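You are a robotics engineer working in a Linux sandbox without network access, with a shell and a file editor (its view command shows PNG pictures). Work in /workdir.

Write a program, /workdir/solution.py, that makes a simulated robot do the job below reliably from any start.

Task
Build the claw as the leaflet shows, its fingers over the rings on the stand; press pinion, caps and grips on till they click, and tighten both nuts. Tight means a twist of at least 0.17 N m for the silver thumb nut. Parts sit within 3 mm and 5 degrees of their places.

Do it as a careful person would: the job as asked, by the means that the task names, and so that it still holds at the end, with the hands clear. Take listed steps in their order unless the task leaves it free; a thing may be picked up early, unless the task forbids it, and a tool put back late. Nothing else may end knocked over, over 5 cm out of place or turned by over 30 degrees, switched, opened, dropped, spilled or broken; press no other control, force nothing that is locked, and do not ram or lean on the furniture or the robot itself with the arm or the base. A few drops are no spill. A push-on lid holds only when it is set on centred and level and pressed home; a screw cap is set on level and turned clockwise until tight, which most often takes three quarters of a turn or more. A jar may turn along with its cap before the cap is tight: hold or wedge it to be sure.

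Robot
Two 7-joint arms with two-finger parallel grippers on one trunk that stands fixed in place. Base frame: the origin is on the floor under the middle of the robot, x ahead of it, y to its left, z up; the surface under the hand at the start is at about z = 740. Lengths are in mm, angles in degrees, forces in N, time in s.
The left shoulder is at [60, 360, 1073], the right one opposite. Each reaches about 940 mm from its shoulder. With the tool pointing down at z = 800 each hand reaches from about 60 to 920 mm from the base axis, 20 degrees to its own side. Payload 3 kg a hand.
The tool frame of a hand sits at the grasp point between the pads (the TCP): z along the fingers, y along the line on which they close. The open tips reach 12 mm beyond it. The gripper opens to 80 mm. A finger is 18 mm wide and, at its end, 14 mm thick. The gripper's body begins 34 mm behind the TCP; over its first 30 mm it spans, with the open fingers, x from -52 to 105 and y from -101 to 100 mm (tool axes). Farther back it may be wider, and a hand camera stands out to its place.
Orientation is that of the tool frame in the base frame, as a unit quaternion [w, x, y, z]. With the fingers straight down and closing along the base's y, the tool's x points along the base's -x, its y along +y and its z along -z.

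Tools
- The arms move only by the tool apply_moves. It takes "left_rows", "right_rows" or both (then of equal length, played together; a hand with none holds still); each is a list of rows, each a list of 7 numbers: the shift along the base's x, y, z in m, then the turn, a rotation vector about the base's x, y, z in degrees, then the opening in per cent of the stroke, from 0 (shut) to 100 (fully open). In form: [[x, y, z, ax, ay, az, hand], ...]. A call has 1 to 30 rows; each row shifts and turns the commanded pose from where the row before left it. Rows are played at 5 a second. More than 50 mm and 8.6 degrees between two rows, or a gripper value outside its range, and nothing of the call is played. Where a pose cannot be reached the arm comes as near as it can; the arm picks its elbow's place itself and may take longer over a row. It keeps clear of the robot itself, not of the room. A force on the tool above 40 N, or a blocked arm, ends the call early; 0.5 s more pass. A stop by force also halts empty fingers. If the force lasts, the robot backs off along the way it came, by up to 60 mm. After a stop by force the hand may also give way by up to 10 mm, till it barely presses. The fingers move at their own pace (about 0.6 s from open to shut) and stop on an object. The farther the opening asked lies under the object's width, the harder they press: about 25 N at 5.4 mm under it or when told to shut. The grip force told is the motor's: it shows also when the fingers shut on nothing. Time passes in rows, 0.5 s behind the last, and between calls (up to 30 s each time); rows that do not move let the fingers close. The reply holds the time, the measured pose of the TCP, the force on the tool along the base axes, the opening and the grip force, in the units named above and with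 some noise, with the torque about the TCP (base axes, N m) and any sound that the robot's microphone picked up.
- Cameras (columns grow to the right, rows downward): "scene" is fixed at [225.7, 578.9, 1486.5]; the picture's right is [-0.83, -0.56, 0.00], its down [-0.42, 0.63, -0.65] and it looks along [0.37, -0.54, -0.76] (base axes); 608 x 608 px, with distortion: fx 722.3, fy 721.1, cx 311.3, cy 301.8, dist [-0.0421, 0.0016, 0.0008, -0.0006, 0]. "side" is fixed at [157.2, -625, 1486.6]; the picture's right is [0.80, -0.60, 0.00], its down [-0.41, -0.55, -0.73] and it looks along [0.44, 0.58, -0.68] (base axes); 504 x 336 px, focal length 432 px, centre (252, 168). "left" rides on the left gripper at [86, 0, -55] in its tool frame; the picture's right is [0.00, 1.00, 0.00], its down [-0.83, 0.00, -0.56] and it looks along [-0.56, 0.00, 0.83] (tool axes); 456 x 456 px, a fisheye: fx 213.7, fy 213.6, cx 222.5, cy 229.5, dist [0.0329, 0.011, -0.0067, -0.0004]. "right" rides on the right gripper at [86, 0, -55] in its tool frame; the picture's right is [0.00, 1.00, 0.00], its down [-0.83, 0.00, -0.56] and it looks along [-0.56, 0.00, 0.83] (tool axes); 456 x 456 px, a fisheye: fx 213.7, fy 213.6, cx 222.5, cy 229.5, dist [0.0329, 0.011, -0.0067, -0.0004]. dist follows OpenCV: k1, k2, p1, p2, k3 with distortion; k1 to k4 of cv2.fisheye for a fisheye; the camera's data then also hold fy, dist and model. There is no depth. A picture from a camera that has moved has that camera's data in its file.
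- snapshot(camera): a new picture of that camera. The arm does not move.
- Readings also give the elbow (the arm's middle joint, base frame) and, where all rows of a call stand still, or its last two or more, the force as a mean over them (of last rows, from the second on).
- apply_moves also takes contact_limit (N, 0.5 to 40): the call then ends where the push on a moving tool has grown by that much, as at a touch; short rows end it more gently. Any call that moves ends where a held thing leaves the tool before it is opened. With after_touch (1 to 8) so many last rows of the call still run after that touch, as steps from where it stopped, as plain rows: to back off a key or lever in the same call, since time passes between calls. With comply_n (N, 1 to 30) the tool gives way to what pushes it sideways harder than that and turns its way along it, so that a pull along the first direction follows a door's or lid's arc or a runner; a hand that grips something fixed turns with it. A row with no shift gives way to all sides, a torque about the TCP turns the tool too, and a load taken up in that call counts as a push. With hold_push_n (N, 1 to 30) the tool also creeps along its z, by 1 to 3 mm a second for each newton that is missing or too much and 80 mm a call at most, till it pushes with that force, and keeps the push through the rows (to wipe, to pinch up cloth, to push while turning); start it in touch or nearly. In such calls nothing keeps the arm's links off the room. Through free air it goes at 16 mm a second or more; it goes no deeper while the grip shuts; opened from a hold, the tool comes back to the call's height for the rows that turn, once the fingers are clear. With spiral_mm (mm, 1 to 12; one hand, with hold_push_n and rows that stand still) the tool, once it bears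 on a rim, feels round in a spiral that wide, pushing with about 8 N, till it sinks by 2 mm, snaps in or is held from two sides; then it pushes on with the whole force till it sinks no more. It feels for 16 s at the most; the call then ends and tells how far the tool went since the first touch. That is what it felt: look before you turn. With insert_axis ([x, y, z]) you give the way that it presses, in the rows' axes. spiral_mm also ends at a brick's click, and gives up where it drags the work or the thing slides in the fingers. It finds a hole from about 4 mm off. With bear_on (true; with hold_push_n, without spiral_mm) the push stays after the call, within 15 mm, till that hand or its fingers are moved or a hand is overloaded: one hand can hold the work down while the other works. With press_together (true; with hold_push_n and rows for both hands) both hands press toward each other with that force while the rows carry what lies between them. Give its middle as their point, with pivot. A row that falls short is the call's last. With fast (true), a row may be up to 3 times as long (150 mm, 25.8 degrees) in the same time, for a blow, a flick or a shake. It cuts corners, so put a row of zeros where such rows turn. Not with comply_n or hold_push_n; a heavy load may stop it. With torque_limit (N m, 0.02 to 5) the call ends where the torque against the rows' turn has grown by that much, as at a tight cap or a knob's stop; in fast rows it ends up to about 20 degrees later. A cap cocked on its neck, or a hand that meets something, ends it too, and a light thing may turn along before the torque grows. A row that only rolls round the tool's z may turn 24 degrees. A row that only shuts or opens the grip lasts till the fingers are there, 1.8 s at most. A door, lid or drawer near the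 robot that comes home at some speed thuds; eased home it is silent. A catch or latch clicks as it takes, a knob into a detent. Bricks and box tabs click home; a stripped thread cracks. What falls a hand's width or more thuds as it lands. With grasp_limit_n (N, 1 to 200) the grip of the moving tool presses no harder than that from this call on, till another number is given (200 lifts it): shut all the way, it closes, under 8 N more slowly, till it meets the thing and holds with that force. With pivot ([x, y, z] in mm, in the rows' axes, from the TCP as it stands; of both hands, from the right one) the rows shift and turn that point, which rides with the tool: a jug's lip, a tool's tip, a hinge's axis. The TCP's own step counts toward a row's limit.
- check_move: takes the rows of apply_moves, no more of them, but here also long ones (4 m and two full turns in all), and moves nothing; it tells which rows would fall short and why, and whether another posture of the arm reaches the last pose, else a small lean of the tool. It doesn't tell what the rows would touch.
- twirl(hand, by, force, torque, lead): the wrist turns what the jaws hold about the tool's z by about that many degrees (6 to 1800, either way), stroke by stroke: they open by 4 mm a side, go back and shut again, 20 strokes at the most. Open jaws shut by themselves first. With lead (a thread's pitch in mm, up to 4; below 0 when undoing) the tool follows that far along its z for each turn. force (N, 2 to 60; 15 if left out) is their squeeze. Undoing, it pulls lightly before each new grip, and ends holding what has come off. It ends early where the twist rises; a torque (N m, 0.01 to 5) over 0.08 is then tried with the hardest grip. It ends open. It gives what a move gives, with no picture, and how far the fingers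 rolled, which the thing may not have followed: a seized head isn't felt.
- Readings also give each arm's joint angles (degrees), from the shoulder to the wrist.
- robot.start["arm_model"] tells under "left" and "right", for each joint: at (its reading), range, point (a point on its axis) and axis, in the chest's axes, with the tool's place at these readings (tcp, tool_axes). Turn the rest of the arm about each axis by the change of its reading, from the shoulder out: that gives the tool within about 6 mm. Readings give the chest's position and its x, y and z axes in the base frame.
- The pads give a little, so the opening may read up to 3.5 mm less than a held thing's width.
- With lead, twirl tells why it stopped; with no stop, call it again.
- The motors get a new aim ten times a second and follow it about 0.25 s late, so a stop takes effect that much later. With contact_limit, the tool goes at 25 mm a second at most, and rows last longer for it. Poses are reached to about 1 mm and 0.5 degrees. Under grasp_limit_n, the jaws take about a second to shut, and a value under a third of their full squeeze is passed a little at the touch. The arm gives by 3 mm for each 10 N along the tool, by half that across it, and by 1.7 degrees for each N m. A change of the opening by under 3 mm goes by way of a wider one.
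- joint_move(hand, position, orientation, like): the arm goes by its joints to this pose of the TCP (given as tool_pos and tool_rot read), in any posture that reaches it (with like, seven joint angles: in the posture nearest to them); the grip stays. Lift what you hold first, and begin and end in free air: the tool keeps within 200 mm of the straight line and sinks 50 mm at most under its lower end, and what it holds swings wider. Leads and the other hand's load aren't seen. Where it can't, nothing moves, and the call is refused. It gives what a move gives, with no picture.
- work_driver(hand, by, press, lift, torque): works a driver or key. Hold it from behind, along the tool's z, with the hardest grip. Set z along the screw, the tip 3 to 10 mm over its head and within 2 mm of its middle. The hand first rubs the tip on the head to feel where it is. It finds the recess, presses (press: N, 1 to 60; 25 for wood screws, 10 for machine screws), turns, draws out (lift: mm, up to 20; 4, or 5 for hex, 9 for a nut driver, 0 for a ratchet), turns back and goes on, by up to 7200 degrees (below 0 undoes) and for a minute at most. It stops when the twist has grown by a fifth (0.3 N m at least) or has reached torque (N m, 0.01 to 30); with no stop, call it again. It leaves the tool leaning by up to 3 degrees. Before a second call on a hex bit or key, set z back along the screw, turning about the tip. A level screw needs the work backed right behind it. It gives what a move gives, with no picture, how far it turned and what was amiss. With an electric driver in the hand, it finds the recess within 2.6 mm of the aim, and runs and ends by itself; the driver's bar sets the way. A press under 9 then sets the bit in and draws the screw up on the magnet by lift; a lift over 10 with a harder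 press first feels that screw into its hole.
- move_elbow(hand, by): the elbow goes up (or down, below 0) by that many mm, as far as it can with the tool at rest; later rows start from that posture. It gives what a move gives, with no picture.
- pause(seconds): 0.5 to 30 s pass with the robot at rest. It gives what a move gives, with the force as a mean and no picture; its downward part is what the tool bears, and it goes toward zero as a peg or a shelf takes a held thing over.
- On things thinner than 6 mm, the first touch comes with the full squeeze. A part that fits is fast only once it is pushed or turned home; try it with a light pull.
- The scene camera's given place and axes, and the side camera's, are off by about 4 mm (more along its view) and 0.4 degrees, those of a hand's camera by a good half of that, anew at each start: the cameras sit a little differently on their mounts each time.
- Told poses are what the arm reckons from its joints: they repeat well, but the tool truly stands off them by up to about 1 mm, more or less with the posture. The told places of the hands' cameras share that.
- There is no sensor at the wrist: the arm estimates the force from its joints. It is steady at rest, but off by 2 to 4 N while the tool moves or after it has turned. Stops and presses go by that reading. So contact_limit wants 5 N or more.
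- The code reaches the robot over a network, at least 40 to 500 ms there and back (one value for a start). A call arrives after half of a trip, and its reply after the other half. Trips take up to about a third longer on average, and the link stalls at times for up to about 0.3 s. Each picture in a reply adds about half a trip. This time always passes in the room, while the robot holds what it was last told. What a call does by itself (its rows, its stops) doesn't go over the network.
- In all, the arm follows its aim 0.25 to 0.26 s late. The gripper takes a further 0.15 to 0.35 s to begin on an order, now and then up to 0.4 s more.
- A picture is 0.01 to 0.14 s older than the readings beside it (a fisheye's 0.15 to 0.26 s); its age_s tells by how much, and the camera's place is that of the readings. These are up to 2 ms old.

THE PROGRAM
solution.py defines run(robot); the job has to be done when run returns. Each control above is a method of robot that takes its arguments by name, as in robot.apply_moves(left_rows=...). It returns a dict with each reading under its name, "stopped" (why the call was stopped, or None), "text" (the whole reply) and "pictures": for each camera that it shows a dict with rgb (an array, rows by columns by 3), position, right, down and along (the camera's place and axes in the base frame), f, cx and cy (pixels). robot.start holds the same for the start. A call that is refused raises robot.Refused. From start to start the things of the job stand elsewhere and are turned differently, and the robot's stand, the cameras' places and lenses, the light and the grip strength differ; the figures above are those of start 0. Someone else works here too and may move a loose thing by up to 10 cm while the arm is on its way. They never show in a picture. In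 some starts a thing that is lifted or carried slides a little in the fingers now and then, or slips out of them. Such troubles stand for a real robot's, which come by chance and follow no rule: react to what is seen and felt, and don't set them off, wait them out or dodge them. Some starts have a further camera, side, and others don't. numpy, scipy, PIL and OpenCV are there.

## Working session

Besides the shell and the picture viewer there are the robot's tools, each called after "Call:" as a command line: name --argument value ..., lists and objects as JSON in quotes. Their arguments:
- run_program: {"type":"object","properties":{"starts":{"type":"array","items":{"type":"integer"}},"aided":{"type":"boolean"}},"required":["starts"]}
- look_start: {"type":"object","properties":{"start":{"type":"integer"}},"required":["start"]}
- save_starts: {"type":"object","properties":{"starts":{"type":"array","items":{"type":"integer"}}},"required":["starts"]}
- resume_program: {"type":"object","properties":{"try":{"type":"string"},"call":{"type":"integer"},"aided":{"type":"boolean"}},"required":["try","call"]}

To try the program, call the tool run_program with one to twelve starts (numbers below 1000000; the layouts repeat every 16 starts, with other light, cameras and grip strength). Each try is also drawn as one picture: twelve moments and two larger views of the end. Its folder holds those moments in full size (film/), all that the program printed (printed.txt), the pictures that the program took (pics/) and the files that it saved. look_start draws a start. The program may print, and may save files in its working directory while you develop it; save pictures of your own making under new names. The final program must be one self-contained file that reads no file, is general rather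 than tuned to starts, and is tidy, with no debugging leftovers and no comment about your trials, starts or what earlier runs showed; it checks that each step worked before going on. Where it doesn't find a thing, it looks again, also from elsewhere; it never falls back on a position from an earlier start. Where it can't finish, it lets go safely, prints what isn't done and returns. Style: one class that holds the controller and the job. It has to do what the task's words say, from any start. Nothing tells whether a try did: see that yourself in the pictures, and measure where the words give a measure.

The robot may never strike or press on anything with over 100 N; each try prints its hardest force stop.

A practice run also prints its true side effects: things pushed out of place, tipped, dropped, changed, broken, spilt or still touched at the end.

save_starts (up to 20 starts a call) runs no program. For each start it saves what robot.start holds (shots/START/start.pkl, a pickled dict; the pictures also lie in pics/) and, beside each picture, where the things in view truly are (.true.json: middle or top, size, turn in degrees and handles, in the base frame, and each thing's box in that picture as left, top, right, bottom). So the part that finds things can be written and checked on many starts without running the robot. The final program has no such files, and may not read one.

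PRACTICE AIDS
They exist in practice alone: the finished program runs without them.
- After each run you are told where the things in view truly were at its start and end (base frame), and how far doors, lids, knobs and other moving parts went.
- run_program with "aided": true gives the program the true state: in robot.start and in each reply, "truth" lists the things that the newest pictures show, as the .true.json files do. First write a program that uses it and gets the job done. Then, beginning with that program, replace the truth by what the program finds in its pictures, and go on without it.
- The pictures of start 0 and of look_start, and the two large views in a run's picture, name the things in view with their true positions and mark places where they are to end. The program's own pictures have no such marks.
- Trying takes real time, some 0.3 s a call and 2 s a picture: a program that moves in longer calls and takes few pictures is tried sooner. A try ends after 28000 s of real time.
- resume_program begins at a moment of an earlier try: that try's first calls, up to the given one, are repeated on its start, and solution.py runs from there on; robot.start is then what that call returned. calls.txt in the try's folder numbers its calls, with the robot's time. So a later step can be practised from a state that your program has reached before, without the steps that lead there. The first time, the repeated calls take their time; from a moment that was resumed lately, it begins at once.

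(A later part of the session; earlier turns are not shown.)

```bash
cd /workdir && cat src/c_vision.py src/d_table.py
```

```text
# ---------------------------------------------------------------- pictures

def project(lens, points):
    """Pixels of points given in the axes of a hand's fisheye camera."""
    aside = np.hypot(points[..., 0], points[..., 1]) + 1e-9
    angle = np.arctan2(aside, points[..., 2])
    scale = angle * np.polyval(np.r_[lens['dist'][::-1], 1], np.minimum(angle * angle, 2.5)) / aside
    return points[..., :2] * scale[..., None] * (lens['f'], lens['fy']) + (lens['cx'], lens['cy'])


def pixels(view, points):
    return project(view.lens, apply(inverse(view.camera), points))


def sample(image, places, mode=cv2.INTER_LINEAR):
    return cv2.remap(image, places.astype(np.float32), None, mode, borderMode=cv2.BORDER_REPLICATE)


def in_sight(view, points):
    """Which points lie in the picture and are not behind the hand itself."""
    places = pixels(view, points)
    size = np.array(view.rgb.shape[1::-1])
    good = ((places > 5) & (places < size - 6)).all(-1)
    good &= np.linalg.norm(places - (view.lens['cx'], view.lens['cy']), axis=-1) < 1.1 * view.lens['f']
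    eye = apply(inverse(view.tool), view.camera[:3, 3])
    rays = apply(inverse(view.tool), points) - eye + 1e-9
    half = view.width / 2
    blocks = [((-30, -105, -120), (21, 105, -31))]
    for side in (1, -1):
        blocks += [((-9.6, side * (half - 0.3), -5), (9.6, side * (half + 15), 11.8)),
                   ((-11.5, side * (half + 7), -14), (11.5, side * (half + 23), -3.5)),
                   ((-11.5, side * (half + 12), -35), (11.5, side * (half + 28), -13))]
    for corners in blocks:
        first, second = ((np.array(corner) - eye) / rays for corner in corners)
        enter, leave = np.minimum(first, second).max(-1), np.maximum(first, second).min(-1)
        good &= (enter > leave) | (enter > 1) | (leave < 0)
    return good


def outline(view, shape, place, others=()):
    """The edges of a shape at this place that the view shows; others are (shape, place) that may hide them."""
    eye = view.camera[:3, 3]
    points, tangents, weight, ink = edges_seen(shape, apply(inverse(place), eye))
    world = apply(place, points)
    good = in_sight(view, world)
    for other, there in others:
        good &= ~covered(other, apply(inverse(there), world), apply(inverse(there), eye), 1.0)
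    at = pixels(view, world[good])
    ahead = unit(pixels(view, apply(place, points[good] + 0.1 * tangents[good])) - at)
    return SimpleNamespace(view=view, points=points[good], at=at, across=ahead[:, ::-1] * (1, -1),
                           weight=weight[good], ink=ink[good])


def grain(image, floor):
    """Edge direction at each pixel as a doubled angle, of length near 1 wherever the edge is distinct."""
    image = cv2.GaussianBlur(np.log(image + 20), (0, 0), 0.7)
    gx, gy = (cv2.Scharr(image, cv2.CV_32F, *order, scale=1 / 32) for order in ((1, 0), (0, 1)))
    xx, yy, xy = (gx * gx).mean(2), (gy * gy).mean(2), (gx * gy).mean(2)
    power = xx + yy + 1e-12
    return np.dstack([xx - yy, 2 * xy]) / (power + floor * np.sqrt(power))[..., None]


def doubled(normals):
    return np.stack([normals[:, 0] ** 2 - normals[:, 1] ** 2, 2 * normals[:, 0] * normals[:, 1]], -1)


def agreement(views, shape, place, shifts=np.zeros((1, 3)), others=()):
    """How well the pictures' edges follow the shape's, from 0 to 1, for each of these shifts of its place."""
    total, weight = np.zeros(len(shifts)), 5.0
    for view in views:
        seen = outline(view, shape, place, others)
        if len(seen.at):
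            world = apply(place, seen.points)
            slopes = np.stack([pixels(view, world + axis) - seen.at for axis in np.eye(3)])
            field = sample(view.grain, seen.at + np.tensordot(shifts, slopes, 1))
            total += np.tensordot(field, doubled(seen.across) * seen.weight[:, None], 2)
            weight += seen.weight.sum()
    return total / weight


def search(views, shape, places, shifts, others=()):
    """The best shift of each of these places as (agreement, place), the best first."""
    found = []
    for place in places:
        scores = agreement(views, shape, place, shifts, others)
        found.append((scores.max(), pose(*shifts[scores.argmax()]) @ place))
    return sorted(found, key=lambda item: -item[0])


def lattice(reach, step, first=(1, 0, 0), second=(0, 1, 0)):
    ticks = np.arange(-int(reach / step), int(reach / step) + 1) * step
    return (ticks[:, None, None] * np.array(first) + ticks[:, None] * np.array(second)).reshape(-1, 3)


def snap_to_edges(seen, reach):
    """Moves each outline point across its edge to the nearest clear step or stroke in the picture."""
    steps = np.arange(-reach - 4, reach + 4.01, 0.25)
    profile = sample(seen.view.rgb, seen.at[:, None] + seen.across[:, None] * steps[:, None], cv2.INTER_CUBIC)
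    slope = 4 * np.sqrt((ndimage.gaussian_filter1d(profile, 2, axis=1, order=1) ** 2).mean(2))
    bend = -20 * ndimage.gaussian_filter1d(profile.mean(2), 4.5, axis=1, order=2, mode='nearest', truncate=6)
    answer = np.where(seen.ink[:, None] == 0, slope, bend * seen.ink[:, None])[:, 15:-15]
    steps, middle = steps[16:-16], answer[:, 1:-1]
    peaks = (middle > answer[:, :-2]) & (middle >= answer[:, 2:]) & (middle > 0)
    best = (peaks * middle * np.exp(-0.8 * (steps / reach) ** 2)).argmax(1)
    rows = np.arange(len(best))
    before, peak, after = (answer[rows, best + i] for i in range(3))
    offset = steps[best] + np.clip(0.125 * (before - after) / (before - 2 * peak + after - 1e-9), -0.25, 0.25)
    seen.at = seen.at + seen.across * offset[:, None]
    parallel = (sample(seen.view.grain, seen.at[None])[0] * doubled(seen.across)).sum(1)
    parallel = np.where(seen.ink == 0, np.clip(parallel * 1.5, 0, 1), 1)
    seen.trust = peaks[rows, best] * parallel * peak ** 2 / (peak ** 2 + 16)


def refine(views, shape, place, slack, prior=None, others=(), reaches=(3, 2, 1.5, 1.25)):
    """Fits a shape to the pictures' edges, straying from the prior by about the slack (in its own six axes).

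    Returns the place and the share of the outline that lies on an edge.
    """
    prior = place if prior is None else prior
    state = untwist(inverse(prior) @ place)
    stiffness = slack if np.ndim(slack) == 2 else np.diag(1 / np.maximum(slack, 1e-3) ** 2)
    share = 0.0
    for reach in reaches:
        found = [outline(view, shape, prior @ twist(state), others) for view in views]
        found = [seen for seen in found if len(seen.at)]
        if not found:
            break
        for seen in found:
            snap_to_edges(seen, reach)

        def misses(trial):
            return np.concatenate([((pixels(seen.view, apply(prior @ twist(trial), seen.points)) - seen.at)
                                    * seen.across).sum(1) for seen in found])

        weight = np.concatenate([seen.weight for seen in found])
        trust = weight * np.concatenate([seen.trust for seen in found])
        miss = misses(state)
        slopes = np.stack([(misses(state + 0.01 * axis) - miss) / 0.01 for axis in np.eye(6)], 1)
        for _ in range(5):
            pull = slopes.T * trust / (1 + (miss / (0.3 * reach)) ** 2) / 0.5 ** 2
            step = -np.linalg.solve(pull @ slopes + stiffness, pull @ miss + stiffness @ state)
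            state, miss = state + step, miss + slopes @ step
        share = (trust * np.exp(-(miss / 0.8) ** 2)).sum() / (weight.sum() + 3)
    return prior @ twist(state), share


def pad_edges(width):
    """Points on the edges of the dark jaw pads (tool axes), and a step off the pad from each."""
    points, outward = [], []
    for side in (1, -1):
        for start, end, off in (((9, 9, -2.5), (9, 9, 8.5), (0, 1, 0)), ((6, 8, -4.5), (-7, 8, -4.5), (0, 1, 0)),
                                ((9, 1, 10.6), (9, 7.5, 10.6), (0, 0, 1)),
                                ((-8.3, 1.5, -4.5), (-8.3, 6.5, -4.5), (-1, 0, 0))):
            points.append((np.linspace(start, end, 12) + (0, width / 2, 0)) * (1, side, 1))
            outward.append(np.tile(np.multiply(off, (1, side, 1)), (12, 1)))
    return np.array(points), np.array(outward)


def fit_mount(views, mount):
    """Shifts the camera's mount, and turns it about the tool's z, till the pads lie as in the pictures."""
    image = cv2.GaussianBlur(np.mean([view.rgb.mean(2) for view in views], 0), (0, 0), 0.6)
    points, outward = pad_edges(np.mean([view.width for view in views]))

    def moved(state):
        return pose(yaw=state[3]) @ mount @ pose(*state[:3])

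    def places(state, where=points):
        return project(views[0].lens, apply(inverse(moved(state)), where))

    state = np.zeros(4)
    across = unit(np.gradient(places(state), axis=1))[..., ::-1] * (1, -1)
    across *= np.sign((across * (places(state, points + outward) - places(state))).sum(-1, keepdims=True))
    across = across.reshape(-1, 2)
    shifts = np.mgrid[-7:7.1:0.5, -7:7.1:0.5, -12:12.1:1].reshape(3, -1).T
    at = project(views[0].lens, apply(inverse(mount), points.reshape(-1, 3)) - shifts[:, None])
    contrast = np.log((sample(image, at + 1.2 * across) + 10) / (sample(image, at - 1.2 * across) + 10))
    state[:3] = shifts[np.minimum(contrast, 0.6).sum(1).argmax()]
    steps = np.arange(-1.5, 1.51, 0.125)
    for _ in range(4):
        at = places(state).reshape(-1, 2)
        line = at[:, None] + across[:, None] * steps[:, None]
        rise = np.subtract(*(sample(image, line + half * across[:, None], cv2.INTER_CUBIC) for half in (0.5, -0.5)))
        top = np.maximum(rise - 0.75 * rise.max(1, keepdims=True), 0)
        offset = top @ steps / (top.sum(1) + 1e-6)
        weight = np.clip(rise.max(1) / 10, 0, 1) / np.sqrt(1 + (offset / 0.5) ** 2)
        slopes = np.stack([((places(state + 0.01 * axis).reshape(-1, 2) - at) * across).sum(1) / 0.01
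                           for axis in np.eye(4)], 1)
        state += np.linalg.lstsq(slopes * weight[:, None], offset * weight, rcond=None)[0]
    return moved(state)


# ---------------------------------------------------------------- the table from above

TABLE = 740.0
CORNER = np.array([260, -720])
SIZE = (800, 1440)


def whiten(views):
    """Gives each view the gain that turns the table's wood to a grey of 1."""
    for hand in {view.hand for view in views}:
        own = [view for view in views if view.hand == hand]
        colours = np.vstack([cv2.blur(view.rgb, (5, 5))[30:260:5, 120:340:5].reshape(-1, 3) for view in own]) + 1
        tints = np.log(colours[:, ::2] / colours[:, 1:2])
        warm = (tints[:, 0] - tints[:, 1] > 0.05) & (colours[:, 1] > 50)
        wood = np.median(colours[warm, 1]) * np.exp(np.insert(np.median(tints[warm], 0), 1, 0))
        for view in own:
            view.wood = wood


def from_above(views, heights):
    """The views blended on a surface, a pixel to the mm: its tints, and the grain of its edges."""
    ground = level(np.mgrid[3.5:SIZE[0]:8, 3.5:SIZE[1]:8].reshape(2, -1).T + CORNER, np.min(heights))
    ground = ground.reshape(SIZE[0] // 8, -1, 3)
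    above = np.broadcast_to(np.float32(heights - np.min(heights)), SIZE)
    total = np.full(SIZE + (6,), 1e-12, np.float32) * np.float32((1, 1, 1, 0, 0, 1))
    for view in views:
        steep = unit(view.camera[:3, 3] - ground)[..., 2]
        steep *= (steep > 0.55) & ndimage.binary_erosion(in_sight(view, ground))
        for rows, columns in ndimage.find_objects(np.uint8(steep > 0)):
            fine = np.s_[8 * rows.start:8 * rows.stop, 8 * columns.start:8 * columns.stop]
            low, high = (pixels(view, ground[rows, columns] + (0, 0, z)) for z in (0, 1))
            places, slopes, share = (cv2.resize(np.float32(item), None, fx=8, fy=8)
                                     for item in (low, high - low, steep[rows, columns] ** 14))
            image = sample(view.rgb, places + slopes * above[fine][..., None])
            layers = [image / np.float32(view.wood), grain(image, 0.02), np.ones_like(share)]
            total[fine] += np.dstack(layers) * share[..., None]
    total /= total[..., 5:]
    return SimpleNamespace(tints=tint(cv2.blur(total[..., :3], (3, 3))), grain=total[..., 3:5] * np.float32((-1, 1)))


def tint(colours):
    """Redness, blueness and lightness, as logarithms."""
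    red, green, blue = np.moveaxis(np.log(np.maximum(colours, 0) + 0.08), -1, 0)
    return np.stack([red - green, blue - green, (red + green + blue) / 3], -1)


def likeness(tints, kind):
    colour, spread = np.float32(COLOURS[kind])
    return np.exp(-0.5 * (((tints - colour) / spread) ** 2).sum(-1))


def nearest(views, point, count):
    """The views that show this point from closest by."""
    seeing = [view for view in views if in_sight(view, np.array([point]))[0]]
    return sorted(seeing, key=lambda view: np.linalg.norm(view.camera[:3, 3] - point))[:count]


def paint(canvas, polygon, value):
    cv2.fillPoly(canvas, [np.round((polygon[:, 1::-1] - CORNER[::-1]) * 16).astype(np.int32)], value, shift=4)


def best_rectangle(weights, length, width, yaws):
    """The place of the rectangle that holds most of the weights and has least of them round it."""
    small = cv2.resize(weights.astype(np.float32), None, fx=0.25, fy=0.25, interpolation=cv2.INTER_AREA)
    cells = level(np.mgrid[-45:46, -45:46].reshape(2, -1).T * 4, 0)
    found = []
    for yaw in yaws:
        outside = (np.abs(apply(pose(yaw=-yaw), cells)[:, :2]) - (length / 2, width / 2)).max(1)
        sums = cv2.filter2D(small, -1, ((outside < 0) * 2.0 - (outside < 12)).reshape(91, 91))
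        x, y = np.array(np.unravel_index(sums.argmax(), sums.shape)) * 4 + 1.5 + CORNER
        found.append((sums.max(), pose(x, y, TABLE, yaw)))
    return max(found, key=lambda item: item[0])[1]


def find_furniture(views):
    """The places of the two trays and the stand, each with the share of its outline that was seen."""
    tints = from_above(views, TABLE + 7).tints
    found, free = {}, np.ones(SIZE, np.uint8)
    for kind in ('blue tray', 'dark tray'):
        place = best_rectangle(likeness(tints, kind), 246, 218, range(-90, 90, 3))
        close = nearest(views, place[:3, 3], 4)
        place = search(close, SHAPES[kind], [place @ pose(yaw=yaw) for yaw in (-1, 0, 1)], lattice(3, 1))[0][1]
        found[kind] = refine(close, SHAPES[kind], place, (3, 3, 0, 0, 0, 2))
        paint(free, apply(place, level(box(-140, 140, -125, 125), 0)), 0)
    tints = from_above(views, TABLE + 47).tints
    middle = best_rectangle(likeness(tints, 'stand') * free, 150, 116, range(-45, 46, 3))
    close = nearest(views, middle[:3, 3], 3)
    places = [middle @ pose(yaw=yaw) @ pose(-13, 0, 47) for yaw in np.arange(-7.5, 8, 0.75)]
    place = search(close, SHAPES['stand'], places, lattice(16, 1))[0][1]
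    found['stand'] = refine(close, SHAPES['stand'], place, (3, 3, 0, 0, 0, 2))
    return found


def find_leaflet(views, stand):
    """The middle of the leaflet's foot, which is where the paper begins beyond the stand."""
    tints = from_above(views, TABLE).tints
    paper = np.minimum(tints[..., 2], 0.6) + 2 * np.minimum(tints[..., 1] - tints[..., 0], 0.15)
    grid = np.stack(np.meshgrid(np.arange(150, 330), np.arange(-380, 381, 4), [0], indexing='ij'), -1)[:, :, 0]
    found = []
    for yaw in np.arange(-12, 12.1, 0.5):
        frame = pose(*stand[:2, 3], TABLE, yaw)
        strip = sample(paper, (apply(frame, grid)[..., :2] - CORNER)[..., ::-1])
        rise = ndimage.uniform_filter1d(np.clip(strip[4:] - strip[:-4], -0.3, 0.3), 105, axis=1, mode='constant')
        row, column = np.unravel_index(rise.argmax(), rise.shape)
        found.append((rise.max(), frame @ pose(*grid[row + 2, column])))
    return max(found, key=lambda item: item[0])[1]


def cells_of(points):
    return tuple(np.moveaxis(np.clip(points[..., :2] - CORNER + 0.5, 0, np.array(SIZE) - 1).astype(int), -1, 0))


def relief_of(things):
    """The heights of the table and of upright things on it."""
    relief = np.full(SIZE, TABLE, np.float32)
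    tops = [apply(place, level(body.outline, body.high)) for shape, place in things for body in shape.prisms]
    for top in sorted(tops, key=lambda points: points[0, 2]):
        paint(relief, top, top[0, 2])
    return relief


def laid(relief, kind, place):
    """The place let down, without tipping, to the height on which most of the part's underside would lie."""
    points = apply(place, SHAPES[kind].points)
    low = points[:, 2].min()
    under = relief[cells_of(points[points[:, 2] < low + 1.5])]
    return pose(z=np.percentile(under, 97 if kind == 'cover' else 50, method='nearest') - low) @ place


def slack_of(kind, place, shift, height, turn, tip=0.0):
    """The stiffness, in a part's own axes, of a fit that may stray so far along the ground, off it, round and over."""
    axes = np.kron(np.eye(2), place[:3, :3])
    stiffness = axes.T @ np.diag(1 / np.maximum([shift, shift, height, tip, tip, turn], 1e-3) ** 2) @ axes
    stiffness[5, 5] += 1e6 * (PERIODS[kind] == 0)
    return stiffness


def inside_of(kind):
    """Points just under the top of a part's main body, beside the label if it has one."""
    body = SHAPES[kind].prisms[0]
    points = np.argwhere(body.depth[::6, ::6] > (0 if kind == 'pinion' else 2)) * 6 * SHAPES[kind].cell + body.corner
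    return level(points[(points[:, 0] > -2) | (kind != 'servo')], body.high - 2)


def colour_match(views, kind, place):
    """How much of the part's silhouette has the part's colour, from 0 to 1."""
    points = apply(place, inside_of(kind))
    likes = [likeness(tint(sample(view.rgb, pixels(view, points)[None])[0] / view.wood), kind)[in_sight(view, points)]
             for view in views]
    return np.mean(np.concatenate(likes + [[0]]) > 0.08)


def sightings(layer, kind, rest, allowed, count):
    """Places where the table, seen from above, shows the part's colour and its outline in this resting pose."""
    points, tangents, _, _ = edges_seen(SHAPES[kind], apply(inverse(rest), (0, 0, 1e4)))
    points, tangents, inner = apply(rest, points), tangents @ rest[:3, :3].T, apply(rest, inside_of(kind))
    height = 2 * round(np.percentile(points[:, 2], 60) / 2)
    some = np.flatnonzero(np.abs(points[:, 2] - height) < 5)
    some = some[::len(some) // 70 + 1]
    top = layer(height)
    grains, colour = top.grain.view(np.complex64)[..., 0], np.minimum(1.5 * likeness(top.tints, kind) ** 0.5, 1)
    radius = np.linalg.norm(points[:, :2], axis=1).max()
    period = max(PERIODS[kind], 1) if abs(rest[2, 2]) > 0.99 else 360
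    yaws = np.arange(0, period, min(130 / radius, 9 if period > 36 else 4))
    gate = (cv2.blur(colour, (11, 11)) * cv2.blur(np.abs(grains), (int(radius) + 8,) * 2) ** 0.5 * allowed).ravel()
    middles = np.flatnonzero(gate > 0.1)
    middles = np.sort(middles[np.argsort(-gate[middles])[:min(500000 // len(yaws), 80000)]])

    def under(image, offsets):
        return image.take(middles[:, None] + np.round(offsets[:, :2]).astype(int) @ (SIZE[1], 1), mode='clip')

    scores = []
    for yaw in yaws:
        wanted = doubled(apply(pose(yaw=yaw + 90), tangents[some])) @ (1, -1j)
        edges = (under(grains, apply(pose(yaw=yaw), points[some])) @ np.complex64(wanted / np.abs(wanted).sum())).real
        filled = under(colour, apply(pose(yaw=yaw), inner[::len(inner) // 24 + 1])).mean(1)
        scores.append((edges + (0.5 if kind == 'pinion' else 0.02)) * filled ** 2)
    scores, middles, places = np.array(scores), np.stack(np.unravel_index(middles, SIZE), -1) + CORNER, []
    while len(places) < count and scores.max(initial=0) > 0.05:
        turn, best = np.unravel_index(scores.argmax(), scores.shape)
        places.append(pose(*middles[best], 0, yaws[turn]) @ rest)
        scores[np.ix_(np.abs(wrap(yaws - yaws[turn], period)) < 90,
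                      np.linalg.norm(middles - middles[best], axis=1) < max(10, 0.7 * radius))] = 0
    return places


def fit_sighting(views, relief, kind, place):
    """The score, from 0 to 1, and the exact place of the part near a sighting."""
    shape, place = SHAPES[kind], laid(relief, kind, place)
    close = nearest(views, apply(place, shape.centre), 4)
    close = [view for view in close if view.hand == close[0].hand][:3]
    places = [place @ pose(yaw=yaw) for yaw in (range(0, 36, 3) if kind == 'pinion' else [0])]
    place = search(close, shape, places, lattice(2.5, 0.5))[0][1]
    place, share = refine(close, shape, place, slack_of(kind, place, 3, 0, 5))
    return share * colour_match(close, kind, place) ** 0.5, place
```

```bash
cd /workdir && cat src/e_robot.py; cat dev/build.py dev/wrap.py dev/aid.py dev/lib.py dev/t2.py
```

```text
# ---------------------------------------------------------------- the arms

HANDS = {'left': 1, 'right': -1}
DOWN = pose(pitch=180)
MOUNT = pose(85.6, 0, -54.7, pitch=-34.25) @ pose(yaw=90)


def pointing(x, y, z, yaw=0.0, tilt=0.0):
    """A tool pose: fingers down, the camera toward the robot at yaw 0, and lowered by the tilt."""
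    return pose(x, y, z, yaw, -tilt) @ DOWN


def raised(tool, by):
    return pose(z=by) @ tool


def shoulder(hand):
    return np.array([60, 360 * HANDS[hand], 1073])


def coordinates(hand, tool):
    """A tool pose as position, lean (a level rotation vector) and yaw, the yaw unwound as the wrist's joint has it."""
    axis = tool[:3, 2]
    swing = np.r_[unit(np.array([axis[1], -axis[0]])) * np.degrees(np.arccos(np.clip(-axis[2], -1, 1))), 0]
    middle = bearing(hand, tool) - 45 * HANDS[hand]
    yaw = heading(twist(np.r_[0, 0, 0, -swing]) @ tool @ DOWN)
    return np.r_[tool[:3, 3], swing[:2], middle + wrap(yaw - middle)]


def from_coordinates(values):
    return twist(np.r_[values[:5], 0]) @ pose(yaw=values[5]) @ DOWN


def bearing(hand, tool):
    x, y, _ = apply(tool, (0, 0, -207)) - shoulder(hand)
    return np.degrees(np.arctan2(y, x))


def spare_reach(hand, tool):
    """How much farther the arm could stretch, and how much farther its wrist could roll, at this pose."""
    x, y, z = apply(inverse(tool), shoulder(hand)) + (0, 0, 207)
    roll = coordinates(hand, tool)[5] - bearing(hand, tool) + 45 * HANDS[hand]
    return 719 - np.hypot(np.hypot(x, y) - 88, z), 164 - abs(roll)


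def block(x0, x1, y0, y1, z0, z1, step):
    """Points on the faces of a box."""
    ticks = [np.linspace(low, high, int(abs(high - low) / step) + 2) for low, high in ((x0, x1), (y0, y1), (z0, z1))]
    points = np.stack(np.meshgrid(*ticks, indexing='ij'), -1)
    skin = np.ones(points.shape[:3], bool)
    skin[1:-1, 1:-1, 1:-1] = False
    return points[skin]


JAW = np.vstack([block(-9, 9, 0, 14, -4.5, 12, 3)]
                + [block(-11, 11, out - 10, out, z - 2, z, 3.5) for z, out in ((-8, 17), (-13, 21), (-19, 26), (-27, 28))])
PALM = np.vstack([block(-30, 23, -106, 106, -64, -31, 6), block(-55, -27, -20, 20, -64, -39, 6),
                  block(20, 111, -20, 20, -80, -44, 6), block(-45, 45, -100, 100, -100, -70, 20)])
WRIST = 60 * unit(block(-1, 1, -1, 1, -1, 0, 0.25))


def clearance(hand, tool, opening, things):
    """The least distance of the hand from the table and from things."""
    jaw = JAW + (0, opening / 2, 0)
    wrist = np.r_[88 * unit(apply(inverse(tool), shoulder(hand))[:2]), -207]
    palm = np.vstack([apply(tool, PALM), WRIST + apply(tool, wrist)])
    points = np.vstack([apply(tool, jaw), apply(tool, jaw * (1, -1, 1)), palm])
    return min(gap(points, things), palm[:, 2].min() - TABLE)


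def strain(hand, tool):
    """A cost that grows as the arm nears the end of its reach or the wrist the end of its roll."""
    stretch, roll = spare_reach(hand, tool)
    if stretch < 2 or roll < 8:
        return np.inf
    return max(25 - stretch, 0) ** 2 / 50 + max(40 - roll, 0) / 6 + (164 - roll) / 80


def grasps(kind, place, fitting):
    """The ways to take a part that lies at this place: (cost, tool pose, width)."""
    upright = lean(place) < 4
    floor = apply(place, SHAPES[kind].points)[:, 2].min()
    for spot in HOLDS[kind]:
        if fitting and spot.cost is None:
            continue
        x, y, z = apply(place, (spot.x, spot.y, (spot.low + spot.high) / 2))
        if spot.yaw is not None:
            across = (place @ pose(yaw=spot.yaw))[:3, 1]
            yaws = np.degrees(np.arctan2(-across[0], across[1])) + np.array([0, 180] if abs(across[2]) < 0.5 else [])
        elif abs(place[2, 2]) > 0.85:
            yaws = heading(place) + np.arange(0, 360, 12)
        else:
            yaws = np.degrees(np.arctan2(place[1, 2], place[0, 2])) + np.array([0, 180])
        low = place[2, 3] + spot.low if upright else max(floor + 1.3, z - 6)
        top = place[2, 3] + spot.high if upright else z + 4
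        own = spot.cost if fitting else np.hypot(*(SHAPES[kind].centre[:2] - (spot.x, spot.y))) / 6 + 15 * (spot.width < 8)
        for (back, yaw), tilt, up in product(enumerate(yaws), range(-50, 51, 5), (0, 2.2, 3.5, 6, 7.5)):
            bite = top - low - up
            if bite > (4 if fitting else 2.3):
                corner = 12 * np.cos(np.radians(tilt)) + 9 * abs(np.sin(np.radians(tilt)))
                tool = pointing(x, y, low + up + corner, yaw, tilt)
                cost = own + abs(tilt) / 4 + tilt ** 2 / 100 + 12 * up / bite + 30 * abs(tool[:3, 1] @ place[:3, 2])
                yield cost + 4 * (fitting and back and PERIODS[kind] == 360), tool, spot.width


class Setback(Exception):
    """A step did not go as planned."""


class ClawBuilder:
    """Drives the two arms and builds the claw with them."""

    def __init__(self, robot):
        self.robot = robot
        self.readings = dict(robot.start)
        self.mount = dict.fromkeys(HANDS, MOUNT)
        self.opening = {hand: self.width(hand) for hand in HANDS}
        self.wood = {}
        self.offset = dict.fromkeys(HANDS, np.eye(4))
        self.furniture = {}
        self.stand = self.relief = None
        self.loose, self.built = [], []

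    # ------------------------------------------------------------ readings and moves

    def call(self, control, **arguments):
        reply = getattr(self.robot, control)(**arguments)
        self.readings.update(reply)
        return reply

    def tool(self, hand):
        matrix = pose(*self.readings[hand + '_tool_pos'])
        matrix[:3, :3] = Rotation.from_quat(np.roll(self.readings[hand + '_tool_rot'], -1)).as_matrix()
        return matrix

    def width(self, hand):
        return self.readings[hand + '_gripper_width']

    def force(self, hand):
        return np.array(self.readings[hand + '_wrist_force'])

    def row(self, hand, shift=(0, 0, 0), turn=(0, 0, 0)):
        return np.r_[np.divide(shift, 1000), turn, np.clip(self.opening[hand] / 0.8, 0, 100)].tolist()

    def rows(self, hand, goals, step=45.0, least=1):
        """Rows that lead the tool through these poses."""
        rows, here = [], self.tool(hand)
        for goal in goals:
            start, end = coordinates(hand, here), coordinates(hand, goal)
            count = int(max(np.linalg.norm((end - start)[:3]) / step, np.linalg.norm((end - start)[3:]) / 8.2)) + 1
            for values in np.linspace(start, end, max(count, least) + 1)[1:]:
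                there = from_coordinates(values)
                rows.append(self.row(hand, (there - here)[:3, 3], untwist(there @ inverse(here))[3:]))
                here = there
        return rows

    def play(self, hand, rows, **options):
        for first in range(0, len(rows), 30):
            reply = self.call('apply_moves', **{hand + '_rows': rows[first:first + 30]}, **options)
            if reply['stopped']:
                break
        return reply

    def move(self, hand, *goals, step=45.0, rest=3, **options):
        return self.play(hand, self.rows(hand, goals, step) + [self.row(hand)] * rest, **options)

    def jaws(self, hand, opening, rest=2, **options):
        self.opening[hand] = opening
        return self.play(hand, [self.row(hand)] * (1 + rest), **options)

    def look(self, hand):
        lens = self.robot.snapshot(camera=hand)['pictures'][hand]
        rgb, tool = lens['rgb'].astype(np.float32), self.tool(hand)
        return SimpleNamespace(rgb=rgb, grain=grain(rgb, 0.02), lens=lens, hand=hand, tool=tool,
                               camera=tool @ self.mount[hand], width=self.width(hand), wood=self.wood.get(hand))

import sys,glob
s=''.join(open(f).read() for f in sorted(glob.glob('/workdir/src/*.py')))
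if sys.argv[1:]==['final']:
    import re
    s=''.join(l for l in s.splitlines(True) if not re.match(r'\s*(note|keep)\(',l))
else:
    for f in sys.argv[1:]: s+='\n'+open(f'/workdir/dev/{f}.py').read()
    s+=open('/workdir/dev/wrap.py').read()
open('/workdir/solution.py','w').write(s.rstrip()+'\n'); compile(s,'solution.py','exec'); print(len(s.splitlines()),'lines')


# ======== development only
import pickle as _pickle, time as _time
np.set_printoptions(suppress=True, linewidth=220, precision=2)
_LOG = open('log.txt', 'w')
_PKL = open('calls.pkl', 'wb')
_N = [0, 0.0]
def note(*a):
    print(f'[{_N[0]} {_N[1]:.0f}s]', *[round(float(x), 2) if isinstance(x, (float, np.floating)) else x for x in a], file=_LOG, flush=True)
def keep(tag, thing):
    _pickle.dump(dict(n=_N[0], name='keep', tag=tag, thing=thing), _PKL); _PKL.flush()
class _Spy:
    def __init__(s, r):
        s._r = r; s.start = r.start; s.Refused = r.Refused
        _pickle.dump(dict(n=0, name='start', args={}, reply=dict(r.start)), _PKL)
    def __getattr__(s, name):
        def f(**kw):
            _N[0] += 1
            try: r = getattr(s._r, name)(**kw)
            except s._r.Refused as e: note('REFUSED', name, str(e)[:300]); raise
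            _N[1] = r.get('time', _N[1])
            _pickle.dump(dict(n=_N[0], name=name, args=kw, reply=dict(r)), _PKL); _PKL.flush()
            if r.get('stopped') and 'as much as was asked' not in r['stopped']: note('STOPPED', r['stopped'][:300])
            return r
        return f
_run = run
def run(robot):
    t = _time.process_time()
    try: _run(_Spy(robot))
    finally: note('cpu', _time.process_time() - t)

TK={'blue servo':'servo','geared arm':'arm','straight link':'link','left claw finger':'left finger','right claw finger':'right finger','short brass spacer':'spacer','claw cover':'cover','red pinion':'pinion','push-on cap':'cap','rubber grip':'grip','silver thumb nut':'nut','claw body':'stand'}
TC={'servo':(-5.5,0),'arm':(18.3,0),'link':(25,0),'left finger':(49.5,-13.45),'right finger':(49.5,13.45),'stand':(45,0)}
def truepose(t):
    k=TK[t['name']]; c=TC.get(k,(0,0)); return k,pose(*t['centre'][:2],t['foot_top_z'][0]+(47 if k=='stand' else 0),t['yaw']+90)@pose(-c[0],-c[1])
import glob,pickle,json,sys,time,os
sys.path.insert(0,'/workdir/dev')
open('/workdir/dev/_all.py','w').write(''.join(open(_f).read() for _f in sorted(glob.glob('/workdir/src/*.py'))))
exec(compile(open('/workdir/dev/_all.py').read(),'/workdir/dev/_all.py','exec'))
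from cam import grid,out,getlog
np.set_printoptions(suppress=True,linewidth=220,precision=2)
NOM=MOUNT
def note(*a): print(*[round(float(x), 2) if isinstance(x, (float, np.floating)) else x for x in a])
def keep(*a): pass
def toolof(rd,h):
    T=np.eye(4); T[:3,:3]=Rotation.from_quat(rd[h+'_tool_rot'],scalar_first=True).as_matrix(); T[:3,3]=rd[h+'_tool_pos']; return T
def mkview(l,mount=NOM):
    h=l['cam']; rd=l['read']; T=toolof(rd,h)
    rgb=l['pic']['rgb'].astype(np.float32)
    return SimpleNamespace(rgb=rgb,lens=l['pic'],tool=T,camera=T@mount,width=rd[h+'_gripper_width'],hand=h,grain=grain(rgb,0.02),tag=l['tag'])
def calls(n,st='*'):
    f=open(glob.glob(f'/workdir/runs/{n:03d}_start{st}/calls.pkl')[0],'rb'); R=[]
    while True:
        try: R.append(pickle.load(f))
        except Exception: return R
def shots(C):
    rd={}; R={}
    for c in C:
        if c['name']=='keep': continue
        if c['name']=='snapshot':
            h=c['args']['camera']; R[c['n']]=dict(cam=h,read=dict(rd),pic=c['reply']['pictures'][h],tag=c['n'],truth=c['reply'].get('truth'))
        else: rd.update(c['reply'])
    return R
def show(view,items,size=300,pad=8,text='',others=(),gain=1.0,draw=True):
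    """items: list of (shape,place); crop round the first"""
    S=[outline(view,s,p,others) for s,p in items]
    at=pixels(view,apply(items[0][1],items[0][0].points)); at=np.clip(at,0,456); lo,hi=at.min(0),at.max(0); c=(lo+hi)/2; w=max(hi-lo)+2*pad; k=size/w
    M=np.array([[-k,0,size/2+k*c[0]],[0,-k,size/2+k*c[1]]]); im=np.clip(cv2.warpAffine(view.rgb,M,(size,size),flags=cv2.INTER_CUBIC)*gain,0,255).astype(np.uint8)
    if draw:
      for s in S:
        for p in s.at@M[:,:2].T+M[:,2]: cv2.circle(im,tuple(np.round(p*16).astype(int)),12,(0,255,0),-1,cv2.LINE_AA,4)
    cv2.putText(im,text,(2,12),0,0.42,(255,0,255)); return im
TK={'blue servo':'servo','geared arm':'arm','straight link':'link','left claw finger':'left finger','right claw finger':'right finger','short brass spacer':'spacer','claw cover':'cover','red pinion':'pinion','push-on cap':'cap','rubber grip':'grip','silver thumb nut':'nut','claw body':'stand'}
TC={'servo':(-5.5,0),'arm':(18.3,0),'link':(25,0),'left finger':(49.5,-13.45),'right finger':(49.5,13.45),'stand':(45,0)}
def truepose(t):
    k=TK[t['name']]; c=TC.get(k,(0,0)); return k,pose(*t['centre'][:2],t['foot_top_z'][0]+(47 if k=='stand' else 0),t['yaw']+90)@pose(-c[0],-c[1])
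def truth(st): return [truepose(t) for t in json.load(open(f'/workdir/shots/{st%16}/pics/000_scene.true.json'))['things']]
from lib import *
M6=pickle.load(open('mm6.pkl','rb')); ims=[]
from collections import Counter
N=Counter(k for k,_ in LEAFLET)
FF=pickle.load(open('ff.pkl','rb')) if os.path.exists('ff.pkl') else {}
RES={}
for st in range(12):
    V=[mkview(l,M6[st,l['cam']]) for l in getlog(6,st)]; whiten(V)
    if st not in FF: F=find_furniture(V); FF[st]=F,find_leaflet(V,F['stand'][0]); pickle.dump(FF,open('ff.pkl','wb'))
    F,Lf=FF[st]; S=F['stand'][0]; t=time.time()
    relief=ground_relief({k:F[k][0] for k in F if k!='stand'})
    ok=np.ones(SIZE,np.uint8); paint(ok,apply(S,level(SHAPES['stand'].prisms[1].outline,0)),0); paint(ok,apply(Lf,level(box(0,400,-215,215),0)),0)
    import functools; layer=functools.cache(lambda h: from_above(V,np.minimum(relief,744)+h))
    for k in N:
        R=sorted([fit_sighting(V,relief,k,p)+(i,) for i,p in enumerate(sightings(layer,k,RESTS[k][0],ok,N[k]+4))],key=lambda r:-r[0])
        err=[min(np.linalg.norm((P-r[1])[:3,3]) for r in R[:N[k]]) if R else 999 for kk,P in truth(st) if kk==k]
        RES.setdefault(k,[]).append((R[N[k]-1][0] if len(R)>=N[k] else 0,R[N[k]][0] if len(R)>N[k] else 0,max(err),max(r[2] for r in R[:N[k]])+1-N[k] if R else 9))
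    print(st,round(time.time()-t,1),end='; ')
print()
for k in RES:
    A=np.array(RES[k]).T; print(k,'\n  worst true',A[0],'\n  best false',A[1],'\n  err',A[2].round(1),'rank',A[3].astype(int))
```

```bash
cd /workdir && cat dev/e1.py; ls runs; ls runs/008*; ls shots shots/0
```

```text
STEPS=[('servo',pose(-34.6,-32.4,-31)),('arm',pose(0,18.2,0,35)),('arm',pose(0,-18.2,0,-35)),('pinion',pose(-24.6,-32.4,0,12)),
 ('link',pose(38,11,0,35)),('link',pose(38,-11,0,-35)),('spacer',pose(56,0,0)),('spacer',pose(-36,0,0)),('cover',pose(10,0,10)),('nut',pose(-36,0,15)),
 ('left finger',pose(40.96,46.88,8)),('right finger',pose(40.96,-46.88,8)),('cap',pose(40.96,-46.88,16)),('cap',pose(78.96,-39.68,16)),('grip',pose(139.96,-19.98,16))]
#            width, spot, turns, entry height, release
GR={'servo':(20,pose(12.6,0,33),(0,180),17,3.2),'arm':(13,pose(30,0,13.3),(0,180),10,5),'link':(13,pose(38,0,13.3),(0,180),10,5),'pinion':(14,pose(0,0,21),range(0,360,12),7,5),
 'spacer':(12,pose(0,0,17),range(0,360,15),22,5),'cover':(46,pose(0,0,11),(0,180),12,6),'nut':(24,pose(0,0,15),range(0,360,15),7,6),
 'left finger':(14,pose(48,-9.1,13.3,-10.7),(0,180),16,5),'right finger':(14,pose(48,9.1,13.3,10.7),(0,180),16,5),'cap':(13,pose(0,0,14),range(0,360,15),8,5),'grip':(17,pose(0,0,17),range(0,360,15),15,5)}
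SYM={'pinion':range(0,360,36),'spacer':range(0,360,30),'nut':range(0,360,30),'cap':range(0,360,30),'grip':range(0,360,30),'cover':(0,180)}
def run(robot):
    b=ClawBuilder(robot)
    T=[truepose(t) for t in robot.start['truth']]; S=T[0][1]; parts=T[1:]
    ST=SHAPES['stand']
    def park(h): b.move(h,pointing(500,400*HANDS[h],1040),rest=0)
    park('left');park('right')
    for h,sg in HANDS.items():
        V=[]
        for x,y,z,yaw in ((60,0,110,0),(90,20*sg,70,-30*sg),(50,0,60,-70*sg),(20,0,80,20*sg),(60,0,60,0)):
            b.move(h,S@pointing(x,y,z,yaw)); V.append(b.look(h))
        M=fit_mount(V,MOUNT); ups=[]
        for v in V:
            v.camera=v.tool@M
            P=search([v],ST,[S],lattice(4,0.5))[0][1]; P,q=refine([v],ST,P,np.array([3,3,3,1,1,3.]))
            ups.append(np.cross(v.tool[:3,:3].T@P[:3,2],v.tool[2,:3]))
        b.mount[h]=fit_mount(V,twist(np.r_[0,0,0,np.degrees(np.median(ups,0))])@M); note(h,untwist(inverse(MOUNT)@b.mount[h]))
        b.move(h,raised(b.tool(h),80),rest=0); park(h)
    keep('mount',b.mount)
    done=[]; last=None
    for k,target in STEPS:
        i=[p[0] for p in parts].index(k); P=parts.pop(i)[1]; w,spot,turns,entry,rel=GR[k]; sh=SHAPES[k]
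        best=[]
        for h in HANDS:
          for a in turns:
            for tilt in (0,10,20,-10,-20):
              G=spot@pointing(0,0,0,a,tilt); r1=spare_reach(h,P@G)
              if r1[0]<5 or r1[1]<10: continue
              for s in SYM.get(k,(0,)):
                r2=spare_reach(h,S@target@pose(yaw=s)@G)
                if r2[0]<5 or r2[1]<10: continue
                best.append((abs(tilt)-0.02*(r1[1]+r2[1])-0.02*min(r1[0],60)+0.03*abs(wrap(heading(target@pose(yaw=s)@G)+180))+(6 if a==180 and len(turns)==2 else 0),h,G,s,a,tilt))
        _,h,G,s,a,tilt=min(best,key=lambda c:c[0]); target=target@pose(yaw=s); note('=====',k,h,a,tilt,s)
        if last and last!=h: park(last)
        last=h
        b.opening[h]=min(w+30,80); tl=b.tool(h)
        hi=raised(P@G,890-(P@G)[2,3])
        b.move(h,raised(tl,max(890-tl[2,3],0)),hi,raised(P@G,70)); V=[b.look(h)]
        b.move(h,raised(P@G,30)); V.append(b.look(h))
        Q=search(V,sh,[P@pose(yaw=a) for a in (range(-18,18,4) if k=='pinion' else [0])],lattice(3,0.5))[0][1]
        rnd=k in('spacer','nut','cap','grip')
        Q,q=refine(V,sh,Q,np.array([3,3,0.3,0,0,0 if rnd else 3.])); note('seen',untwist(inverse(P)@Q),q); P=Q
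        b.opening[h]=w+10
        b.move(h,raised(P@G,5),step=10); b.settle(h,raised(P@G,5)); b.move(h,P@G,contact_limit=8); note('at grasp',untwist(inverse(P@G)@b.tool(h)),b.force(h))
        r=b.jaws(h,0); note('shut',b.width(h),r[h+'_gripper_force'],b.force(h))
        H=inverse(b.tool(h))@P; H0=inverse(G); H[1,3]=H0[1,3]
        b.move(h,raised(b.tool(h),30),step=15); v=b.look(h)
        sl=np.array([1.5,0.5,0.1,0.3,0.3,1.]) if not rnd and k!='pinion' else np.array([1.5,1.5,0.1,0.3,0.3,3*(k=='pinion')])
        Q,q=refine([v],sh,v.tool@H,sl); note('in hand',untwist(inverse(v.tool@H)@Q),q,'w',b.width(h)); keep('held',(k,Q))
        goal=S@target@G
        b.move(h,hi,raised(goal,890-goal[2,3]),raised(goal,entry+22)); v=b.look(h)
        Q,q=refine([v],sh,v.tool@H,sl); note('in hand',untwist(inverse(v.tool@H)@Q),q); keep('held',(k,Q))
        S1,q=refine([v],ST,S,np.array([2,2,1,0,0,1.]),others=[(sh,Q)]+[(SHAPES[kk],S@t) for kk,t in done]); note('stand',untwist(inverse(S)@S1),q); S=S1; keep('stand',S)
        H=inverse(v.tool)@Q; goal=S@target@inverse(H)
        b.move(h,raised(goal,entry+2),step=8); b.settle(h,raised(goal,entry+2)); v=b.look(h); f0=b.force(h)
        def rep(tag,r): note(tag,untwist(inverse(S@target)@b.tool(h)@H),'F',b.force(h)-f0,'w',b.width(h),bool(r['stopped']),{x:r[x] for x in r if x not in robot.start and 'joints allow' not in x and r[x]})
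        rep('over',dict(stopped=None))
        r=b.move(h,raised(goal,-3),step=2,contact_limit=6,rest=2); rep('touch',r); b.look(h)
        if k in('pinion','cap','grip'):
            for j in range(7):
                r=b.play(h,[b.row(h,(0,0,-1))]*2+[b.row(h)]*2,contact_limit=25); rep('press',r)
                if 'click' in r['text']: note(r['text']); break
                if (b.force(h)-f0)[2]>28: break
            b.look(h)
        if k=='nut':
            for j in range(3):
                r=b.call('twirl',hand=h,by=720,force=15,torque=0.25,lead=1.0); rep('twirl',r); note(r['text'][:600]); b.look(h)
        f=(b.force(h)-f0)[2]
        if f>2: rep('ease',b.play(h,[b.row(h,(0,0,(f-1)/3.2))]+[b.row(h)]*2))
        rep('open',b.jaws(h,w+rel))
        b.move(h,raised(b.tool(h),45),step=12); v=b.look(h)
        Q,q=refine([v],sh,S@target,np.array([2,2,1,0,0,0 if rnd else 3.]),others=[(SHAPES[kk],S@t) for kk,t in done]); note('placed',untwist(inverse(S@target)@Q),q); keep('placed',(k,Q))
        done.append((k,target))
    park(h)
002_start1
003_start1
004_start12
004_start5
005_start5
006_start0
006_start1
006_start10
006_start11
006_start2
006_start3
006_start4
006_start5
006_start6
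006_start7
006_start8
006_start9
007_start1
008_start1
calls.pkl
calls.txt
film
film.png
log.txt
pics
printed.txt
solution.py
shots:
0
1
10
11
12
13
14
15
2
3
4
5
6
7
8
9

shots/0:
pics
start.pkl
```

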